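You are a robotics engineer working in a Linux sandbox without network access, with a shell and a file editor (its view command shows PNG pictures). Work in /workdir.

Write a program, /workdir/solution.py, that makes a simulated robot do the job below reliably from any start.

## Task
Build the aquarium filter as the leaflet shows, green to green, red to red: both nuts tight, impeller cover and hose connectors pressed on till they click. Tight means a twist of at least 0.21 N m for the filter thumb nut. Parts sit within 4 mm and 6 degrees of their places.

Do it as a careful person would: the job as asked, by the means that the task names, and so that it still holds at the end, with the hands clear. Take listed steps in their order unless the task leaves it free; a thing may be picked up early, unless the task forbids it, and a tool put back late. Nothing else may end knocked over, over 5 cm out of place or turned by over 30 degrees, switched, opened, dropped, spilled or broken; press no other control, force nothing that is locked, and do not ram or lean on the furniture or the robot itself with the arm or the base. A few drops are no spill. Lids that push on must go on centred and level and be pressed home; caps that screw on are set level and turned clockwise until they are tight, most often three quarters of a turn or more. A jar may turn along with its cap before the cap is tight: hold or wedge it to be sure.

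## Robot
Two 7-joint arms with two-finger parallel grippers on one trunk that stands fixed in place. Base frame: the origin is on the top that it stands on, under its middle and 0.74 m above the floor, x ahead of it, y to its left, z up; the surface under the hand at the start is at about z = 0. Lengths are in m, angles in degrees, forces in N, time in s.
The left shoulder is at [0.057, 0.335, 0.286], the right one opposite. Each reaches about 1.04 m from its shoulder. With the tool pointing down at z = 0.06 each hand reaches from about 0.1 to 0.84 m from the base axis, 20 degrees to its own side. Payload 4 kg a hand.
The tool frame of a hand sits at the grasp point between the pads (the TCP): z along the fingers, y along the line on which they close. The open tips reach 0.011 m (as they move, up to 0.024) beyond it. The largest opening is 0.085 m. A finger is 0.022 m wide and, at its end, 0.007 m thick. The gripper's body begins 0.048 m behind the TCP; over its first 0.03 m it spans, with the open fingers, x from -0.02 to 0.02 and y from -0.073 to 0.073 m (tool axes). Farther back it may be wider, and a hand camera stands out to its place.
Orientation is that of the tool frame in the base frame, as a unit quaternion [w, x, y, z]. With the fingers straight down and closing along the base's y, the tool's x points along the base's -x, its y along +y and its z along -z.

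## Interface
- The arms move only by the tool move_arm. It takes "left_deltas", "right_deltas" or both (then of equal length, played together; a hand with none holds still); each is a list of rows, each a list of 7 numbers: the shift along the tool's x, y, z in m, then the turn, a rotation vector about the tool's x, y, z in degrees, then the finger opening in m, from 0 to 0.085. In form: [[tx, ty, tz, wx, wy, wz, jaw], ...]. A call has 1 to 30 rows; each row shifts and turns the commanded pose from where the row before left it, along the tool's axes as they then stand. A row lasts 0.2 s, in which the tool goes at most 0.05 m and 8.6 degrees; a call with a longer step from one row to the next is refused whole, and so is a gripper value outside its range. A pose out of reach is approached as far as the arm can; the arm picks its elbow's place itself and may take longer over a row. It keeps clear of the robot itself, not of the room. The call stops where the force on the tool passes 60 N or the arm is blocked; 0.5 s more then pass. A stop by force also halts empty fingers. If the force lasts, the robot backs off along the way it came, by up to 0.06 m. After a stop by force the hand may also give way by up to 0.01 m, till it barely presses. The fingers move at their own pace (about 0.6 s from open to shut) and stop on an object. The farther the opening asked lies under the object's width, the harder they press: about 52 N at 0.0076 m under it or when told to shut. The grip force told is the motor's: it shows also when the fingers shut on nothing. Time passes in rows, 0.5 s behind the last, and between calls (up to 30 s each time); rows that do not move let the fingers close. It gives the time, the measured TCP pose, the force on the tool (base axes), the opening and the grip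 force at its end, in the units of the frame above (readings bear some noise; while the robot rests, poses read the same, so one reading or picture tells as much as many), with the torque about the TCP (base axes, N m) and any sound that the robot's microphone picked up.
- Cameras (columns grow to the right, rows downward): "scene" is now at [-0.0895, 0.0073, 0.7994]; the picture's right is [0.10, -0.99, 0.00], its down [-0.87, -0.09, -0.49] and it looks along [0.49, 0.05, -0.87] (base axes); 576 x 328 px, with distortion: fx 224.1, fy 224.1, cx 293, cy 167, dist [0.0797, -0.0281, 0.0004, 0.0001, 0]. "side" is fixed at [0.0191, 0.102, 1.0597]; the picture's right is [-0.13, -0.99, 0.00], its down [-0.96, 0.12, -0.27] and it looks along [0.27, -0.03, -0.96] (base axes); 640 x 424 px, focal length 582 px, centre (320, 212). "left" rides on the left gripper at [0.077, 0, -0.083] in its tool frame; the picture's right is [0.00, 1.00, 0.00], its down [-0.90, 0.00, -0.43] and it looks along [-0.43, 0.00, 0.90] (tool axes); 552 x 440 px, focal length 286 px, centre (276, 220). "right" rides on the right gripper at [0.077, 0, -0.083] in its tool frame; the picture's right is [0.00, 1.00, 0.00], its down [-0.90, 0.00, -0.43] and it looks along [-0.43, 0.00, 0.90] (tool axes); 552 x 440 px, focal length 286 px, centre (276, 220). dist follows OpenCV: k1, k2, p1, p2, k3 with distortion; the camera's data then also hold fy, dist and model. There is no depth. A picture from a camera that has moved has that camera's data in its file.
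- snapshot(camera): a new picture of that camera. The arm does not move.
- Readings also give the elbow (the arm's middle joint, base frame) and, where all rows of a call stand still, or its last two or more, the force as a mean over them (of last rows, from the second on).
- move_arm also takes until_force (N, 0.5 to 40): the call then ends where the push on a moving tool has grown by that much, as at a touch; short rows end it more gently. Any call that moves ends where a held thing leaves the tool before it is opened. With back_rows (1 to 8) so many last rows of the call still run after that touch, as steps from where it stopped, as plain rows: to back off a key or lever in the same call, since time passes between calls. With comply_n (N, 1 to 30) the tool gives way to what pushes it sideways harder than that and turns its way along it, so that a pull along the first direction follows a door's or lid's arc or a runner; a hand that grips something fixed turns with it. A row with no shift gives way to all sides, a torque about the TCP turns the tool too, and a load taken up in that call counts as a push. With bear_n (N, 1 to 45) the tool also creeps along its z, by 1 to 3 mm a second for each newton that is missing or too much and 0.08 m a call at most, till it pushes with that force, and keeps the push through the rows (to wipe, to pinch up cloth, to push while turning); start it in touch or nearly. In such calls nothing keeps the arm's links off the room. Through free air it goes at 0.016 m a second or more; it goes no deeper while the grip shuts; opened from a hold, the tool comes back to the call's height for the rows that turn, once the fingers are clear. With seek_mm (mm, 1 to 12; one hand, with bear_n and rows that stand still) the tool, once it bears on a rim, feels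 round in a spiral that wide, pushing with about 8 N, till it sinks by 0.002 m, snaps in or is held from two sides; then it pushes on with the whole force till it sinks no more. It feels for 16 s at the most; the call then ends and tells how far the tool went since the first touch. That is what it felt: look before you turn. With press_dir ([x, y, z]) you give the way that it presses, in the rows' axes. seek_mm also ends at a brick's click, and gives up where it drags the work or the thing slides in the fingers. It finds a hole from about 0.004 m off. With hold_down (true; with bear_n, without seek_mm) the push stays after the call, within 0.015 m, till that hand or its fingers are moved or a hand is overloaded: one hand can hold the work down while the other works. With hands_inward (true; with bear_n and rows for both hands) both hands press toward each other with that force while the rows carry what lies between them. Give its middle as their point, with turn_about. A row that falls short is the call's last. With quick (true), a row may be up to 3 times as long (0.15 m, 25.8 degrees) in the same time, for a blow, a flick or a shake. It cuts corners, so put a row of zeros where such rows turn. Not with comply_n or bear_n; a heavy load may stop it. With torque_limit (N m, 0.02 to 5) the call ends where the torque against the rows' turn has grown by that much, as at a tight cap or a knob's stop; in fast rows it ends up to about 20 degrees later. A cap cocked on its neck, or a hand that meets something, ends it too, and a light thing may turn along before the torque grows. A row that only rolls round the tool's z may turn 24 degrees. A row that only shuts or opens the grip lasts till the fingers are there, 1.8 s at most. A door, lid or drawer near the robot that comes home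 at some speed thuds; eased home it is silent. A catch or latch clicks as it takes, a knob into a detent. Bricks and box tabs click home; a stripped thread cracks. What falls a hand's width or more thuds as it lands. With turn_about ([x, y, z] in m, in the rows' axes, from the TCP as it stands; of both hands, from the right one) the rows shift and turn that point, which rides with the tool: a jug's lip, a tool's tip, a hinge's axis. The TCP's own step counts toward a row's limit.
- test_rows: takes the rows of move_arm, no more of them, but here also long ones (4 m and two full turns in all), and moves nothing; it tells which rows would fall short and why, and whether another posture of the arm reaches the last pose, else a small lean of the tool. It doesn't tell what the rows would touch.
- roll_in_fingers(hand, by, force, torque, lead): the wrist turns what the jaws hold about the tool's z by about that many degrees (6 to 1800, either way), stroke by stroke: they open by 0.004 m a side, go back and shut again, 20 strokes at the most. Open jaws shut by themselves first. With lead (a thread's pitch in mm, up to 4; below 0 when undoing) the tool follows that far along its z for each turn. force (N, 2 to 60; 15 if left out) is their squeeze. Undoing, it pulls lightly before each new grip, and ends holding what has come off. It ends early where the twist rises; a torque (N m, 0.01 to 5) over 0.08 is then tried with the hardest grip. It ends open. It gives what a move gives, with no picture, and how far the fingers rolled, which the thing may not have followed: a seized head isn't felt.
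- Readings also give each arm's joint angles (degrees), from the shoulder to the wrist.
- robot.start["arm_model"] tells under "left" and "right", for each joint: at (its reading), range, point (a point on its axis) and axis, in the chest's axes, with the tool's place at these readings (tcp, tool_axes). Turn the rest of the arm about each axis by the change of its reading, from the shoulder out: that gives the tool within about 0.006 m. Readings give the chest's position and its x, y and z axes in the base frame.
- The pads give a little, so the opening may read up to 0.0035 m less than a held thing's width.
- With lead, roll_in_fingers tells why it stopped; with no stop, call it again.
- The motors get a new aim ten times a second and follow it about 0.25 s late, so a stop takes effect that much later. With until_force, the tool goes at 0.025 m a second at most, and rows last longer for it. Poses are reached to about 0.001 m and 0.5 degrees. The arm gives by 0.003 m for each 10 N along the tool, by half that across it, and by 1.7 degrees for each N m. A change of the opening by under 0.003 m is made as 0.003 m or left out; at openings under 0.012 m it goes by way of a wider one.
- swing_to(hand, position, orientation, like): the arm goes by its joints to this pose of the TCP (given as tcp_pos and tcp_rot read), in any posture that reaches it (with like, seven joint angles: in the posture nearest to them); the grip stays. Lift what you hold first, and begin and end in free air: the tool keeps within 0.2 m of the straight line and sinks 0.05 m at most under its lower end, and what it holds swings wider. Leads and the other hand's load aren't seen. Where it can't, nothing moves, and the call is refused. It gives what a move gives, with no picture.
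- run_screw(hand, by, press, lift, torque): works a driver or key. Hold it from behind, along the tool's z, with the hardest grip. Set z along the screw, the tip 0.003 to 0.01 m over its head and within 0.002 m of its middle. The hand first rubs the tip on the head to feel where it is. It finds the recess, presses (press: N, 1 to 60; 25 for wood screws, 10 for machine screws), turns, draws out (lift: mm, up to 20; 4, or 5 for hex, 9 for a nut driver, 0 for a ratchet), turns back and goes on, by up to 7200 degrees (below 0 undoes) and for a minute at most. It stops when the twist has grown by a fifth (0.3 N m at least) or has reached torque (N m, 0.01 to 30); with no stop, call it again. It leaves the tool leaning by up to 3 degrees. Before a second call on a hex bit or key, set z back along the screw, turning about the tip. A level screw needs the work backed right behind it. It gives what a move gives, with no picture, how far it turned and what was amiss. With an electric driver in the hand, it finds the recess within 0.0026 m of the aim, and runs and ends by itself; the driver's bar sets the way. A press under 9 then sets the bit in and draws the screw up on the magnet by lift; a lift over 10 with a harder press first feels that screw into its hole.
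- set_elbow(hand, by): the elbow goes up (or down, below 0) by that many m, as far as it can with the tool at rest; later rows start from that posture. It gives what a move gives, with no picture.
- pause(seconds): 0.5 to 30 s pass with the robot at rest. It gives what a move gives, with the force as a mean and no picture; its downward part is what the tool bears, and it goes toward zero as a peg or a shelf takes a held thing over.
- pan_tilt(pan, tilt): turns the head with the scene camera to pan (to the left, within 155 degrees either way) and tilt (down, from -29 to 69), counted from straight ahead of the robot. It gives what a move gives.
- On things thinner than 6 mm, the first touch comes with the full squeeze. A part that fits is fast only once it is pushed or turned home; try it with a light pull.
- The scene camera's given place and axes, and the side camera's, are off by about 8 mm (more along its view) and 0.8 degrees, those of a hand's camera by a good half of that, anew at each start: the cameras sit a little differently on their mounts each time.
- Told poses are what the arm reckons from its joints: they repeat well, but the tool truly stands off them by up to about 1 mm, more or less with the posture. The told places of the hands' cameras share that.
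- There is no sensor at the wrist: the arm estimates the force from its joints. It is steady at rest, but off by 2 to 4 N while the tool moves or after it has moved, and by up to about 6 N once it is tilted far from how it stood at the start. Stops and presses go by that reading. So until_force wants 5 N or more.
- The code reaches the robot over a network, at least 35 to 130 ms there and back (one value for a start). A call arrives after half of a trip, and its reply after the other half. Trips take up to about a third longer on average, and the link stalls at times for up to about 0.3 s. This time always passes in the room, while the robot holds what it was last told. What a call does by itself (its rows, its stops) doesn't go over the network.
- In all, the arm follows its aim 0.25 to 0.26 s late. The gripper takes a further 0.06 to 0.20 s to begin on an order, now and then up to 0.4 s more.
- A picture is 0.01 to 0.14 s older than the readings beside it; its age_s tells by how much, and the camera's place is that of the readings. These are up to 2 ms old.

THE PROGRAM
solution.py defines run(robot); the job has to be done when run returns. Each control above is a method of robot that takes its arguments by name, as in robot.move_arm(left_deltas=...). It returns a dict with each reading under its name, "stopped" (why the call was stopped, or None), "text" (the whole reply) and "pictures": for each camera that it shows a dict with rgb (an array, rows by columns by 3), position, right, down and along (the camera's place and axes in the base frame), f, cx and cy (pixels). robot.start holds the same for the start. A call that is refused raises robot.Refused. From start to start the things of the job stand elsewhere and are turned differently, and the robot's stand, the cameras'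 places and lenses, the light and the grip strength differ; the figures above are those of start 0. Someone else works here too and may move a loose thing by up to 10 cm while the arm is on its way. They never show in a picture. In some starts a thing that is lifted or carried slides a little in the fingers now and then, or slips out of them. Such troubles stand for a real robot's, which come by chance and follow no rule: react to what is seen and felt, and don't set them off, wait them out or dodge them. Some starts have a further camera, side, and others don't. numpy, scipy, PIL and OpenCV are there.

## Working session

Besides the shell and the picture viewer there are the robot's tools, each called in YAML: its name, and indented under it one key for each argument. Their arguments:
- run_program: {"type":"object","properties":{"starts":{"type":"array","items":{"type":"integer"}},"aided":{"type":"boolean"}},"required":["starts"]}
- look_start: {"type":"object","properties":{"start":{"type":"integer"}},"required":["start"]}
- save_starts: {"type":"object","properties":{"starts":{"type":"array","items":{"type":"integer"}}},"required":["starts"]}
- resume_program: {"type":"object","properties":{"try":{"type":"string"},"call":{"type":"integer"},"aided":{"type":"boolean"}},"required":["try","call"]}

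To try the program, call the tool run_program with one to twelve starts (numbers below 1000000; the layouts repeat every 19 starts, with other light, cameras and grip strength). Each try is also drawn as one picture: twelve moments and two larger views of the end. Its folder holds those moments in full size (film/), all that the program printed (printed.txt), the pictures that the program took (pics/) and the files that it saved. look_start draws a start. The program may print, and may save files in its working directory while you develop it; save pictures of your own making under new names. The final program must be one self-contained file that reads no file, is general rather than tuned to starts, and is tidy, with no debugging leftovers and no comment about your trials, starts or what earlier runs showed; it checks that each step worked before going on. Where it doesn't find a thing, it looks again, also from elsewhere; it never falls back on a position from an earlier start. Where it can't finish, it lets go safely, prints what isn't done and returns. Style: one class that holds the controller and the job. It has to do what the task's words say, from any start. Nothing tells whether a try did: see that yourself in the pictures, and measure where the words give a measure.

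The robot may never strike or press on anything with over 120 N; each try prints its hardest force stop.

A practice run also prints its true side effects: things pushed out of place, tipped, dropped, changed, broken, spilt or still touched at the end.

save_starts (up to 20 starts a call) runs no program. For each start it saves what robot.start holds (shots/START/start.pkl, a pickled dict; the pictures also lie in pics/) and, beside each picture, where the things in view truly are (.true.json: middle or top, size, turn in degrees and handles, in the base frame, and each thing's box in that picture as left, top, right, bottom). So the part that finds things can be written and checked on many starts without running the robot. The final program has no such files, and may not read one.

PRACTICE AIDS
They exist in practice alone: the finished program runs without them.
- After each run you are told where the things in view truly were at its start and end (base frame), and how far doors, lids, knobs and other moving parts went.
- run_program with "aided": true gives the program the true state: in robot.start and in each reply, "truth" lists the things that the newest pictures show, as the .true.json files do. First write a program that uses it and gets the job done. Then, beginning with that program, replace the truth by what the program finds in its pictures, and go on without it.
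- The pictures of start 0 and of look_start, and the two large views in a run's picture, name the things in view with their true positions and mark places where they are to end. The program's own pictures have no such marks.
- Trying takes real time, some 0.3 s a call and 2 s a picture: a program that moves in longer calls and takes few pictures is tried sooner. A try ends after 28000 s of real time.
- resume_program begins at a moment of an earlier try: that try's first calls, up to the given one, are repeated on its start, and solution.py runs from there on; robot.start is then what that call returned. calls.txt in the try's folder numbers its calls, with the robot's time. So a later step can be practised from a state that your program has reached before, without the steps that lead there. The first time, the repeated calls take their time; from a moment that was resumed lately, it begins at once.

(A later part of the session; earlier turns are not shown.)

```bash
cd /workdir && wc src/* && ls tools dev runs 2>/dev/null | head -120
```

```text
Run 021 (aided 103,106,108,99,95,97): 5/6 finished; 106 (layout 11, impeller by mast) fingers missed 9x. tools/ov.sh 021 = overview.
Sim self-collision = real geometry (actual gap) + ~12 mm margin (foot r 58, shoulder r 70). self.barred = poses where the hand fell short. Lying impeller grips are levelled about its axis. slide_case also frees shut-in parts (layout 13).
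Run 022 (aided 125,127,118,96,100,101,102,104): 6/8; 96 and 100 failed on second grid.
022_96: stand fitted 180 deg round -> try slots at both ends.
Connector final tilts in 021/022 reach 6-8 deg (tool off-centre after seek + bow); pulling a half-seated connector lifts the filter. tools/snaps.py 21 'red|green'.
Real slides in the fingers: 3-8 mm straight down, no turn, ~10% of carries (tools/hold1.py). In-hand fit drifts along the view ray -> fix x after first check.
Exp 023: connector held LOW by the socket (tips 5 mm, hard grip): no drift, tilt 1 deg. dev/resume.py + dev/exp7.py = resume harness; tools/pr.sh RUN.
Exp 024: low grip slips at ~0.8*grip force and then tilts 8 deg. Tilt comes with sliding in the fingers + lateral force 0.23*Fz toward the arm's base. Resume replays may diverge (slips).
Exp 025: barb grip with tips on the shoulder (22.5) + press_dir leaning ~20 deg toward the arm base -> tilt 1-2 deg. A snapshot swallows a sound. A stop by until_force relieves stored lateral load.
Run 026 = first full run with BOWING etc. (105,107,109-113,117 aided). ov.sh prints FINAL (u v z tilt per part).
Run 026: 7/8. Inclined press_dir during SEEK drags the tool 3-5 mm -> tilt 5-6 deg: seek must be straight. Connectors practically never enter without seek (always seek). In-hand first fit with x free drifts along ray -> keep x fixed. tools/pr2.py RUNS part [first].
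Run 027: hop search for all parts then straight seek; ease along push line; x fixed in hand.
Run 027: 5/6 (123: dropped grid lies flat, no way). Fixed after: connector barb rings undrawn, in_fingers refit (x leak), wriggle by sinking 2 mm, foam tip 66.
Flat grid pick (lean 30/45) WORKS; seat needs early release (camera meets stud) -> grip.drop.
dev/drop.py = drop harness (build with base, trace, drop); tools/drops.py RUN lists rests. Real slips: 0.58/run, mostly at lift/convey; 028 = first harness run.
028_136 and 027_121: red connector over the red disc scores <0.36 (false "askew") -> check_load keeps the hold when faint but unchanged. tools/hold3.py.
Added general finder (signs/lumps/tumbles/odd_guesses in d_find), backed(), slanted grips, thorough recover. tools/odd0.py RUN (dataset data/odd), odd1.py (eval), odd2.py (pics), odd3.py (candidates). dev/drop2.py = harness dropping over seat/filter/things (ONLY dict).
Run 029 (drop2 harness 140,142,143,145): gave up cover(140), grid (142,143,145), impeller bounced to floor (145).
   221   1154   9351 src/a_geometry.py
    77    651   4207 src/b_models.py
   136    920   7148 src/c_fit.py
   308   2304  17301 src/d_find.py
    67    458   3766 src/e_arm.py
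   244   1730  12855 src/f_parts.py
   289   1756  15646 src/g_builder.py
   170   1062   9715 src/h_seeing.py
   506   2806  25608 src/i_job.py
     4      3     51 src/z_run.py
  2022  12844 105648 total
dev:
base.py
collect.py
collect2.py
drop.py
drop2.py
exp1.py
exp2.py
exp3.py
exp4.py
exp5.py
exp6.py
exp7.py
model.py
resume.py
trace.py

runs:
002_start0
003_start0
004_start0
005_start1
005_start11
005_start12
005_start13
005_start16
005_start17
005_start2
005_start3
005_start4
005_start5
005_start6
005_start8
006_start0
007_start0
008_start0
009_start0
010_start19
010_start20
010_start21
010_start22
010_start23
010_start24
010_start25
010_start26
010_start27
010_start28
011_start38
011_start41
011_start48
011_start52
012_start29
012_start30
012_start31
012_start32
012_start33
012_start34
012_start35
012_start36
012_start37
012_start45
012_start46
012_start60
013_start32
014_start33
015_start39
015_start40
015_start42
015_start43
015_start44
015_start47
015_start50
015_start53
015_start55
015_start56
015_start57
015_start79
016_start30
017_start84
017_start86
017_start87
017_start89
018_start76
018_start78
018_start80
018_start84
018_start86
018_start87
018_start89
018_start98
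019_start98
020_start89
021_start103
021_start106
021_start108
021_start95
021_start97
021_start99
022_start100
022_start101
022_start102
022_start104
022_start118
022_start125
022_start127
022_start96
023_start101
024_start103
025_start103
026_start105
026_start107
026_start109
026_start110
026_start111
026_start112
026_start113
026_start117
027_start119
027_start120
027_start121
```

```bash
cd /workdir && cat src/a_geometry.py src/b_models.py src/c_fit.py
```

```text
import functools
import itertools
import math
from types import SimpleNamespace as Record

import cv2
import numpy as np
from scipy import ndimage
from scipy.linalg import block_diag
from scipy.spatial.distance import cdist
from scipy.spatial.transform import Rotation

MM = 0.001
X, Y, Z = np.eye(3)


# ---------------------------------------------------------------- poses

def turn(axis, degrees):
    """Pose that turns about an axis through the origin."""
    return pose(rotation=cv2.Rodrigues(np.asarray(axis, float) * math.radians(degrees))[0])


def pose(x=0.0, y=0.0, z=0.0, rotation=None):
    result = np.eye(4)
    result[:3, 3] = x, y, z
    if rotation is not None:
        result[:3, :3] = rotation
    return result


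def inverse(frame):
    return pose(*(-frame[:3, 3] @ frame[:3, :3]), frame[:3, :3].T)


def carry(frame, points):
    return np.asarray(points) @ frame[:3, :3].T + frame[:3, 3]


def nudge(twist):
    """Pose for a small shift (m) and rotation vector (rad)."""
    return pose(*twist[:3], cv2.Rodrigues(np.array(twist[3:], float))[0])


def twist_of(frame):
    return np.r_[frame[:3, 3], Rotation.from_matrix(frame[:3, :3]).as_rotvec()]


def adjoint(frame):
    """Matrix that rewrites a twist given in the frame into the axes that the frame is given in."""
    result = np.kron(np.eye(2), frame[:3, :3])
    result[:3, 3:] = np.cross(frame[:3, 3], frame[:3, :3].T).T
    return result


def gap_between(first, second):
    """Distance (m) and angle (degrees) between two poses."""
    twist = twist_of(inverse(first) @ second)
    return np.linalg.norm(twist[:3]), math.degrees(np.linalg.norm(twist[3:]))


def rows_between(start, goal, count, jaw):
    """Rows that lead the tool straight from one pose to another."""
    twist = twist_of(inverse(start) @ goal)
    return [[*(twist[:3] @ nudge(twist * k / count)[:3, :3] / count).tolist(), *np.degrees(twist[3:] / count).tolist(), jaw]
            for k in range(count)]


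def heading(vector):
    return math.degrees(math.atan2(vector[1], vector[0]))


def angle(first, second):
    return math.degrees(math.atan2(np.linalg.norm(np.cross(first, second)), np.dot(first, second)))


# ---------------------------------------------------------------- shapes (sizes in mm)

def span(size):
    return np.array((-size, size) if np.isscalar(size) else size, float) * MM


def block(x, y, z, frame=np.eye(4), drawn=True):
    """Box; each extent is a range or a half size. Only drawn solids lend their edges to a fit."""
    ends = np.array([span(x), span(y), span(z)])
    return Record(frame=frame @ pose(*ends.mean(1)), half=np.diff(ends)[:, 0] / 2, radii=None, drawn=drawn)


def drum(z, radius, x=0, y=0, drawn=True):
    """Upright cylinder, or cone if two radii are given."""
    radii, ends = np.broadcast_to(np.array(radius, float) * MM, 2), span(z)
    half = np.array([radii.mean(), radii.mean(), (ends[1] - ends[0]) / 2])
    return Record(frame=pose(x * MM, y * MM, ends.mean()), half=half, radii=radii, drawn=drawn)


def ring(z, radius, x=0, y=0):
    """Circle on a level face: the rim of a hole or of a painted disc."""
    return drum((z, z), radius, x, y)


def corners(solid):
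    return carry(solid.frame, solid.half * list(itertools.product((-1, 1), repeat=3)))


def outline(solid, step):
    """Points on a solid's edges, each with the normals of the two faces that meet there."""
    rows = []
    if solid.radii is None:
        for along, first, second in ((0, 1, 2), (1, 2, 0), (2, 0, 1)):
            count = max(1, round(2 * solid.half[along] / step))
            places = np.outer((np.arange(count) + 0.5) * 2 / count - 1, np.eye(3)[along])
            for a, b in itertools.product((-1, 1), repeat=2):
                one, other = a * np.eye(3)[first], b * np.eye(3)[second]
                rows += [((place + one + other) * solid.half, one, other) for place in places]
    else:
        for side, radius in list(zip((-1, 1), solid.radii))[0 if solid.half[2] else 1:]:
            for phi in np.linspace(0, 2 * np.pi, max(12, round(2 * np.pi * radius / step)), endpoint=False):
                out = np.array([math.cos(phi), math.sin(phi), 0])
                rows.append((out * radius + side * solid.half[2] * Z, out, side * Z))
    rows = np.array(rows) @ solid.frame[:3, :3].T
    rows[:, 0] += solid.frame[:3, 3]
    return rows


def shape(*solids, step=2.0):
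    """Union of solids with the sampled edges that show on it."""
    bodies = [solid for solid in solids if solid.half[2] > 0]
    made = Record(solids=solids, step=step * MM,
                  frames=np.array([inverse(solid.frame) for solid in bodies]),
                  halves=np.array([solid.half for solid in bodies]),
                  round=np.array([solid.radii is not None for solid in bodies]))
    edges = [np.zeros((0, 3, 3))]
    for solid in solids:
        if solid.drawn:
            rows = outline(solid, made.step)
            if solid.half[2]:
                filled = sum(distance(made, rows[:, 0] + 0.3 * MM * (a * rows[:, 1] + b * rows[:, 2])) < 0
                             for a, b in ((1, 1), (1, -1), (-1, 1)))
                rows = rows[filled % 2 == 0]
            edges.append(rows)
    made.edges = np.concatenate(edges)
    made.corners = np.concatenate([corners(solid) for solid in bodies])
    return made


def lines(*ends, step=1.5):
    """Shape that consists of bare edges, each given by its two ends."""
    made, edges = shape(block(0.1, 0.1, 0.1), step=step), []
    for start, end in np.array(ends) * MM:
        length = np.linalg.norm(end - start)
        frame = Rotation.align_vectors([(end - start) / length], [Z])[0].as_matrix()
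        edges += [(point, frame[:, 0], frame[:, 1]) for point in np.linspace(start, end, round(length / made.step))]
    made.edges = np.array(edges)
    return made


def skin(form, step=6 * MM):
    """Points all over a shape's surface."""
    low, high = form.corners.min(0), form.corners.max(0)
    axes = [np.linspace(a, b, 2 + int((b - a) / step)) for a, b in zip(low, high)]
    points = np.stack(np.meshgrid(*axes), -1).reshape(-1, 3)
    return np.r_[points[np.abs(distance(form, points) + step / 2) < step * 0.51], form.edges[:, 0]]


def facets(form, rng, count):
    """So many points spread evenly over a shape's surface, and its normals there."""
    points = rng.uniform(form.corners.min(0) - MM, form.corners.max(0) + MM, (200 * count, 3))
    points = points[np.abs(distance(form, points)) < 0.7 * MM]
    chosen, gaps = [], np.full(len(points), np.inf)
    for _ in range(count):
        chosen.append(points[gaps.argmax()])
        gaps = np.minimum(gaps, np.linalg.norm(points - chosen[-1], axis=1))
    normals = np.transpose([distance(form, chosen + MM * axis) - distance(form, chosen - MM * axis) for axis in (X, Y, Z)])
    return np.array(chosen), normals / (np.linalg.norm(normals, axis=1, keepdims=True) + 1e-9)


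def in_solids(form, points):
    """Points in the frame of each solid of a shape."""
    return points @ form.frames[:, :3, :3].transpose(0, 2, 1) + form.frames[:, None, :3, 3]


def distance(form, points):
    """Signed distance of points from a shape."""
    local = np.abs(in_solids(form, points))
    local[form.round, :, 0] = np.hypot(local[form.round, :, 0], local[form.round, :, 1])
    local[form.round, :, 1] = -1
    beyond = local - form.halves[:, None]
    return (np.linalg.norm(np.maximum(beyond, 0), axis=2) + np.minimum(beyond.max(2), 0)).min(0)


def hidden(form, points, eye, swell):
    """Which points the shape, swollen by so much, hides from the eye."""
    start = in_solids(form, points)
    way = in_solids(form, eye[None]) - start + 1e-12
    half = np.maximum(form.halves + swell, 1e-6)[:, None]
    one, other = (-half - start) / way, (half - start) / way
    enter, leave = np.minimum(one, other), np.maximum(one, other)
    flat, drift = start[form.round, :, :2], way[form.round, :, :2]
    a, b = (drift ** 2).sum(2), (flat * drift).sum(2)
    root = np.sqrt(np.maximum(b ** 2 - a * ((flat ** 2).sum(2) - half[form.round, :, 0] ** 2), 0))
    enter[form.round, :, 0], leave[form.round, :, 0] = (-b - root) / a, (-b + root) / a
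    return (np.maximum(enter.max(2), 0) < np.minimum(leave.min(2), 1)).any(0)


def edges_from(form, eye):
    """Edge points and their face normals that show from the eye, the sides of round solids included."""
    edges = [form.edges]
    for solid in form.solids:
        if solid.drawn and solid.radii is not None and solid.half[2] > form.step / 2:
            local = eye - solid.frame[:3, 3]
            spread = math.acos(min(1.0, solid.half[0] / (math.hypot(*local[:2]) + 1e-9)))
            count = max(1, round(2 * solid.half[2] / form.step))
            share = (np.arange(count)[:, None] + 0.5) / count
            for phi in math.atan2(local[1], local[0]) + np.array([-spread, spread]):
                out = np.array([math.cos(phi), math.sin(phi), 0])
                low, high = (out * solid.radii[:, None] + np.outer((-1, 1), Z) * solid.half[2])
                points = solid.frame[:3, 3] + low + share * (high - low)
                normals = np.broadcast_to([out, np.cross(Z, out)], (count, 2, 3))
                edges.append(np.concatenate([points[:, None], normals], 1))
    edges = np.concatenate(edges)
    return edges[~hidden(form, edges[:, 0], eye, -0.25 * MM)]


EDGE_CONTRAST = 8.0
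VIEW_SLACK = 0.5
ELBOW_SWINGS = np.tile(np.arange(-60, 61, 10), 2)
LEVEL = np.eye(4)
DOWN = pose(rotation=np.diag([-1.0, 1.0, -1.0]))
HANDS = ('left', 'right')
OTHER = {'left': 'right', 'right': 'left'}
PARKING = {'left': pose(0.15, 0.72, 0.42) @ turn(Z, -105) @ DOWN, 'right': pose(0.15, -0.72, 0.42) @ turn(Z, 105) @ DOWN}
OPEN = 0.085
BITE = 0.008
MOUNT = pose(0.077, 0, -0.083) @ turn(Y, -25.48) @ turn(Z, 90)
MOUNT_DOUBT = np.diag([0.003, 0.003, 0.007, *np.radians([0.4] * 3)])
ARM_RADIUS, SHOULDER_RADIUS = 0.058, 0.07
TRAVEL_HEIGHT = 0.2
SURVEY_HEIGHT = 0.42
SURVEY = [(0.25, 0.65, 180), (0.35, 0.7, -90), (0.3, 0.45, 0), (0.3, 0.38, 180), (0.55, 0.45, 180), (0.55, 0.12, 180),
          (0.25, 0.12, 180), (0.35, 0, 90), (0.25, 0.12, 0)]
GIVE, BOWING = 0.0003, 20
RIM = 0.07
SNAP_ON = ('cover', 'red connector', 'green connector')
PITCH = 2
THREAD = 1700
TIGHT = 0.3
AWKWARD = 12
TRIES = 9
KNOWN, WOOD, DARK, PALE, RED, ORANGE, YELLOW, GREEN, TEAL, BLUE = 2 ** np.arange(10)
WOOD_COLOUR = np.array([205, 160, 95], np.float32)
CELL = 0.004
MAP_CORNER, MAP_SIZE = np.array([-0.16, -0.96]), (240, 480)


def fingertip(gap):
    """How far the fingertips reach beyond the TCP at an opening."""
    return math.sqrt(0.0575 ** 2 - (gap / 2 - 0.0057) ** 2) - 0.033


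CASE = shape(block((-119, -100), 45, (0, 70)), block((100, 119), 45, (0, 70)),
             block(100, (-45, -41), (0, 70)), block(100, (41, 45), (0, 70)), block(100, 41, (0, 6), drawn=False),
             block((41, 100), 41, (6, 60)), drum((60, 68), 19.5, 71), ring(68, 16.5, 71),
             drum((70, 120), 3, -110), drum((70, 120), 3, 110),
             *[block((x - 1.5, x + 1.5), y, (6, 68)) for x in (-56.4, -48.2, -2.7, 5.5) for y in ((-41, -37.3), (37.3, 41))], step=3)
LID = shape(block(119, 45, (0, 36)), block(21.5, 6, (36, 55.5)), *[s for x in (-58, 58) for s in
            (drum((36, 47.5), 7.1, x), ring(36.7, 17.4, x), ring(47.5, 4.4, x))], ring(36, 4.1, -110), ring(36, 4.1, 110), step=3)
FOAM = shape(block(18.9, 38.9, (0.3, 89.3)), step=3)
CARBON = shape(block(15.2, 39.3, (0, 90)), step=3)
GRID = shape(block(2, 40, (0, 90)), step=3)
STAND = shape(block(65, 48, (0, 5)), drum((5, 22), 10.4, 45), ring(22, 8, 45),
              *[block((x - 1.5, x + 1.5), 35, (5, 26), drawn=False) for x in (-54.5, -45.5, -9.5, -0.5)], step=3)
COVER = shape(drum((0, 20.5), 22), drum((20.5, 33), 8), ring(33, 5.3), ring(0, 19.8))
NUT = shape(drum((0, 4), 8), drum((4, 17), 13.75), ring(0, 3.5), ring(17, 3.5), step=1.5)
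IMPELLER = shape(drum((0, 28), 7), drum((28, 30), 14.5), drum((30, 43), 4.9),
                 *[block(14.3, 1, (30, 43), turn(Z, a)) for a in (0, 60, 120)], step=1.5)
CONNECTOR = shape(drum((0, 22), 11.8), drum((22, 24.5), (11.8, 9), drawn=False), ring(0, 7.7), drum((24.5, 42.5), 7.6, drawn=False),
                  drum((42, 48), (7.6, 6.3), drawn=False), drum((29, 42), 7.6), ring(48, 6.3), ring(48, 4.7), step=1.5)


PADS = lines(*[((x0, side * y0, z0), (x1, side * y1, z1)) for side in (-1, 1) for x0, y0, z0, x1, y1, z1 in (
    (-11, 43.05, -25, -11, 43.05, 4), (-5, 43.05, 10.9, 5, 43.05, 10.9), (11, 44.3, -25, 11, 44.3, 5),
    (11, 49.55, -25, 11, 49.55, -5), (11, 45, -26.9, 11, 49, -26.9))])


@functools.lru_cache
def gripper(gap, whole=False):
    """The fingers and their linkage at an opening; whole, also the camera and the wrist."""
    tip, side = fingertip(gap) / MM, gap / 2 / MM
    boxes = [(11, (side, side + 7), (tip - 38, tip)), (8, (side + 7, side + 11), (tip - 40, tip - 9)),
             (19, (side + 2, side + 17), (tip - 60, tip - 39)), (14, (side, side + 30), (tip - 60, tip - 46))]
    solids = [block(x, sorted(way * np.array(y)), z, drawn=False) for x, y, z in boxes for way in (-1, 1)]
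    solids += [block(20, 73 - share * (42.5 - side), (-100, tip - depth), drawn=False)
               for depth, share in ((58, 0.68), (70, 0.48), (82, 0.3))]
    solids += [block(32, 42, (-140, -64), drawn=False)]
    if whole:
        solids += [block((30, 97), 18, (-108, -66), drawn=False), block((30, 84), 47, (-168, -125), drawn=False),
                   block(40, 42, (-140, -76), drawn=False), drum((-350, -120), 49, drawn=False)]
    return shape(*solids)


# ---------------------------------------------------------------- fitting shapes to pictures

def project(view, points):
    local = carry(inverse(view.frame), points)
    depth = np.maximum(local[..., 2:], 1e-4)
    return local[..., :2] / depth * view.focal + view.centre


def sample(image, pixels, outside=0.0):
    """Bilinear values of an image at an array of (column, row) places."""
    flat = pixels.reshape(-1, pixels.shape[-2], 2).astype(np.float32)
    values = cv2.remap(image, flat, None, cv2.INTER_LINEAR, borderValue=(outside,) * 3)
    return values.reshape(pixels.shape[:-1] + image.shape[2:])


def visible(view, points):
    """Which points lie inside the picture with nothing known in front of them."""
    pixels, eye, middle = project(view, points), view.frame[:3, 3], points.mean(0)
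    shown = ((pixels > 4) & (pixels < 2 * view.centre - 4)).all(1)
    sight = np.linspace(eye, middle, 30)
    for form, frame in view.hiders:
        back = inverse(frame)
        near = carry(back, sight)
        off = np.maximum(form.corners.min(0) - near, near - form.corners.max(0)).max(1).min()
        if shown.any() and off < np.ptp(points, axis=0).max():
            shown[shown] = ~hidden(form, carry(back, points[shown]), carry(back, eye), 0.5 * MM)
    return shown


def probe(form, frame, view, reach):
    """Looks across each visible edge of a posed shape for edges in the picture.

    Gives how far (pixels) each edge point moves across its edge for a twist of the shape in its own
    frame, and for each half pixel up to the reach the weight and exact offset of a picture edge.
    A crease between two faces in view often shows no contrast, so it has half the share of an outline.
    """
    to_camera = inverse(view.frame) @ frame
    edges = edges_from(form, inverse(to_camera)[:3, 3])
    edges = edges[visible(view, carry(frame, edges[:, 0]))]
    if not len(edges):
        return None
    pixels, local = project(view, carry(frame, edges[:, 0])), carry(to_camera, edges[:, 0])
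    lens = np.concatenate([np.broadcast_to(np.eye(2), (len(local), 2, 2)), -local[:, :2, None] / local[:, 2:, None]], 2)
    lens = lens * view.focal / local[:, 2:, None] @ to_camera[:3, :3]
    along = (lens @ np.cross(edges[:, 1], edges[:, 2])[..., None])[..., 0]
    length = np.linalg.norm(along, axis=1, keepdims=True) + 1e-9
    along /= length
    across = along[:, ::-1] * (1, -1)
    shift = np.einsum('ni,nij->nj', across, lens)
    crease = np.einsum('nij,nj->ni', edges[:, 1:] @ to_camera[:3, :3].T, local).max(1) < -0.03 * local[:, 2]
    offsets = np.arange(-reach - 1, reach + 1.1, 0.5)
    line = pixels[:, None] + offsets[:, None] * across[:, None]
    profile = sum(sample(view.image, line + step * along[:, None]) for step in (-1, 0, 1)) / 3
    slope = np.linalg.norm(profile[:, 2:] - profile[:, :-2], axis=2)
    before, here, after = slope[:, :-2], slope[:, 1:-1], slope[:, 2:]
    peak = (here > before) & (here >= after)
    exact = offsets[2:-2] + np.where(peak, 0.25 * (before - after) / np.minimum(before + after - 2 * here, -1e-6), 0)
    return Record(moves=np.c_[shift, np.cross(edges[:, 0], shift)], across=across, offset=exact, pixels=pixels,
                  weight=peak * here ** 2 / (here ** 2 + EDGE_CONTRAST ** 2),
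                  share=np.minimum(1, length[:, 0] * form.step / 3) * np.where(crease, 0.5, 1))


def search(probed, moves, reach):
    """Step, in units of its own spread, that lays the most edge points on picture edges."""
    rng = np.random.default_rng(0)
    pick = rng.permutation(len(moves))[:500]
    moves, share, weight = np.float32(moves[pick]), probed.share[pick], np.float32(probed.weight[pick])

    def rate(steps, blur):
        bell = np.exp(-0.5 * (np.arange(-8, 9) / 2 / blur) ** 2, dtype=np.float32)
        padded = np.pad(weight, ((0, 0), (8, 8)))
        field = np.max([value * padded[:, k:k + weight.shape[1]] for k, value in enumerate(bell)], 0)
        field[:, [0, -1]] = field.mean()
        bins = np.clip(2 * (np.float32(steps) @ moves.T + reach) + 0.5, 0, field.shape[1] - 1).astype(np.int32)
        return field[np.arange(len(moves)), bins] @ share / share.sum() - 0.004 * (steps ** 2).sum(-1)

    steps, seeds = 1.2 * rng.normal(size=(2500, moves.shape[1])), []
    steps = steps[np.argsort(-rate(steps, 1.8))]
    while len(seeds) < 12 and len(steps):
        seeds.append(steps[0])
        steps = steps[np.linalg.norm((steps - steps[0]) * np.std(moves, 0), axis=1) > 1.5]
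    best = np.array(seeds)
    for blur, size in ((1.4, 0.35), (1.0, 0.17), (0.7, 0.08)):
        trials = best[:, None] + size * rng.normal(size=(len(best), 80, moves.shape[1]))
        trials[:, 0] = best
        scores = rate(trials, blur)
        best = trials[np.arange(len(best)), scores.argmax(1)]
    return best[scores.max(1).argmax()]


def settle(moves, probed, so_far, widths):
    """Least squares step to the nearest picture edges, and how well each edge point then agrees."""
    step, so_far = np.zeros(moves.shape[1]), np.pad(so_far, (0, moves.shape[1] - len(so_far)))
    for width in widths:
        near = probed.weight * np.exp(-0.5 * ((probed.offset - (moves @ step)[:, None]) / width) ** 2)
        total = near.sum(1)
        weight = probed.share * total / (total + 0.15)
        aim = (near * probed.offset).sum(1) / (total + 1e-9)
        step = np.linalg.solve((moves.T * weight) @ moves + np.eye(len(step)), moves.T @ (weight * aim) - so_far)
    return step, near.max(1)


def merge(probes):
    return Record(**{key: np.concatenate([getattr(one, key) for one in probes])
                     for key in ('moves', 'offset', 'weight', 'share')})


def fit(form, frame, views, freedom, reach=12):
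    """Moves a shape onto its edges in the views, which may each be a little off the others.

    The rows of freedom are the twists, in the shape's frame, that it may make, each as large as it is unsure.
    Gives the pose, the share of the edges that agree, and how many edge points were in view.
    """
    so_far = np.zeros(len(freedom))
    for widths in (None, (1.5, 1.2, 1.0), (1.0, 0.8, 0.7, 0.7)):
        placed = frame @ nudge(so_far @ freedom)
        probes = list(filter(None, (probe(form, placed, view, 4 if widths else reach) for view in views)))
        if not probes:
            return Record(frame=frame, score=0.0, count=0)
        probed = merge(probes)
        moves = probed.moves @ freedom.T
        if widths:
            slack = VIEW_SLACK * (len(probes) > 1) * block_diag(*[one.across for one in probes])
            step, agree = settle(np.c_[moves, slack], probed, so_far, widths)
        else:
            step = search(probed, moves, reach)
        so_far = so_far + step[:len(so_far)]
    return Record(frame=frame @ nudge(so_far @ freedom), score=agree @ probed.share / probed.share.sum(), count=probed.share.sum())


def loose(frame, shift, spin, lift=0.0, tip=0.0):
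    """Freedom of a thing on a level top: shift and lift in m, spin and tip in degrees."""
    sizes = np.array([shift, shift, lift, *np.radians([tip, tip, spin])])
    return (np.kron(np.eye(2), frame[:3, :3]) * sizes[:, None])[sizes > 0]
```

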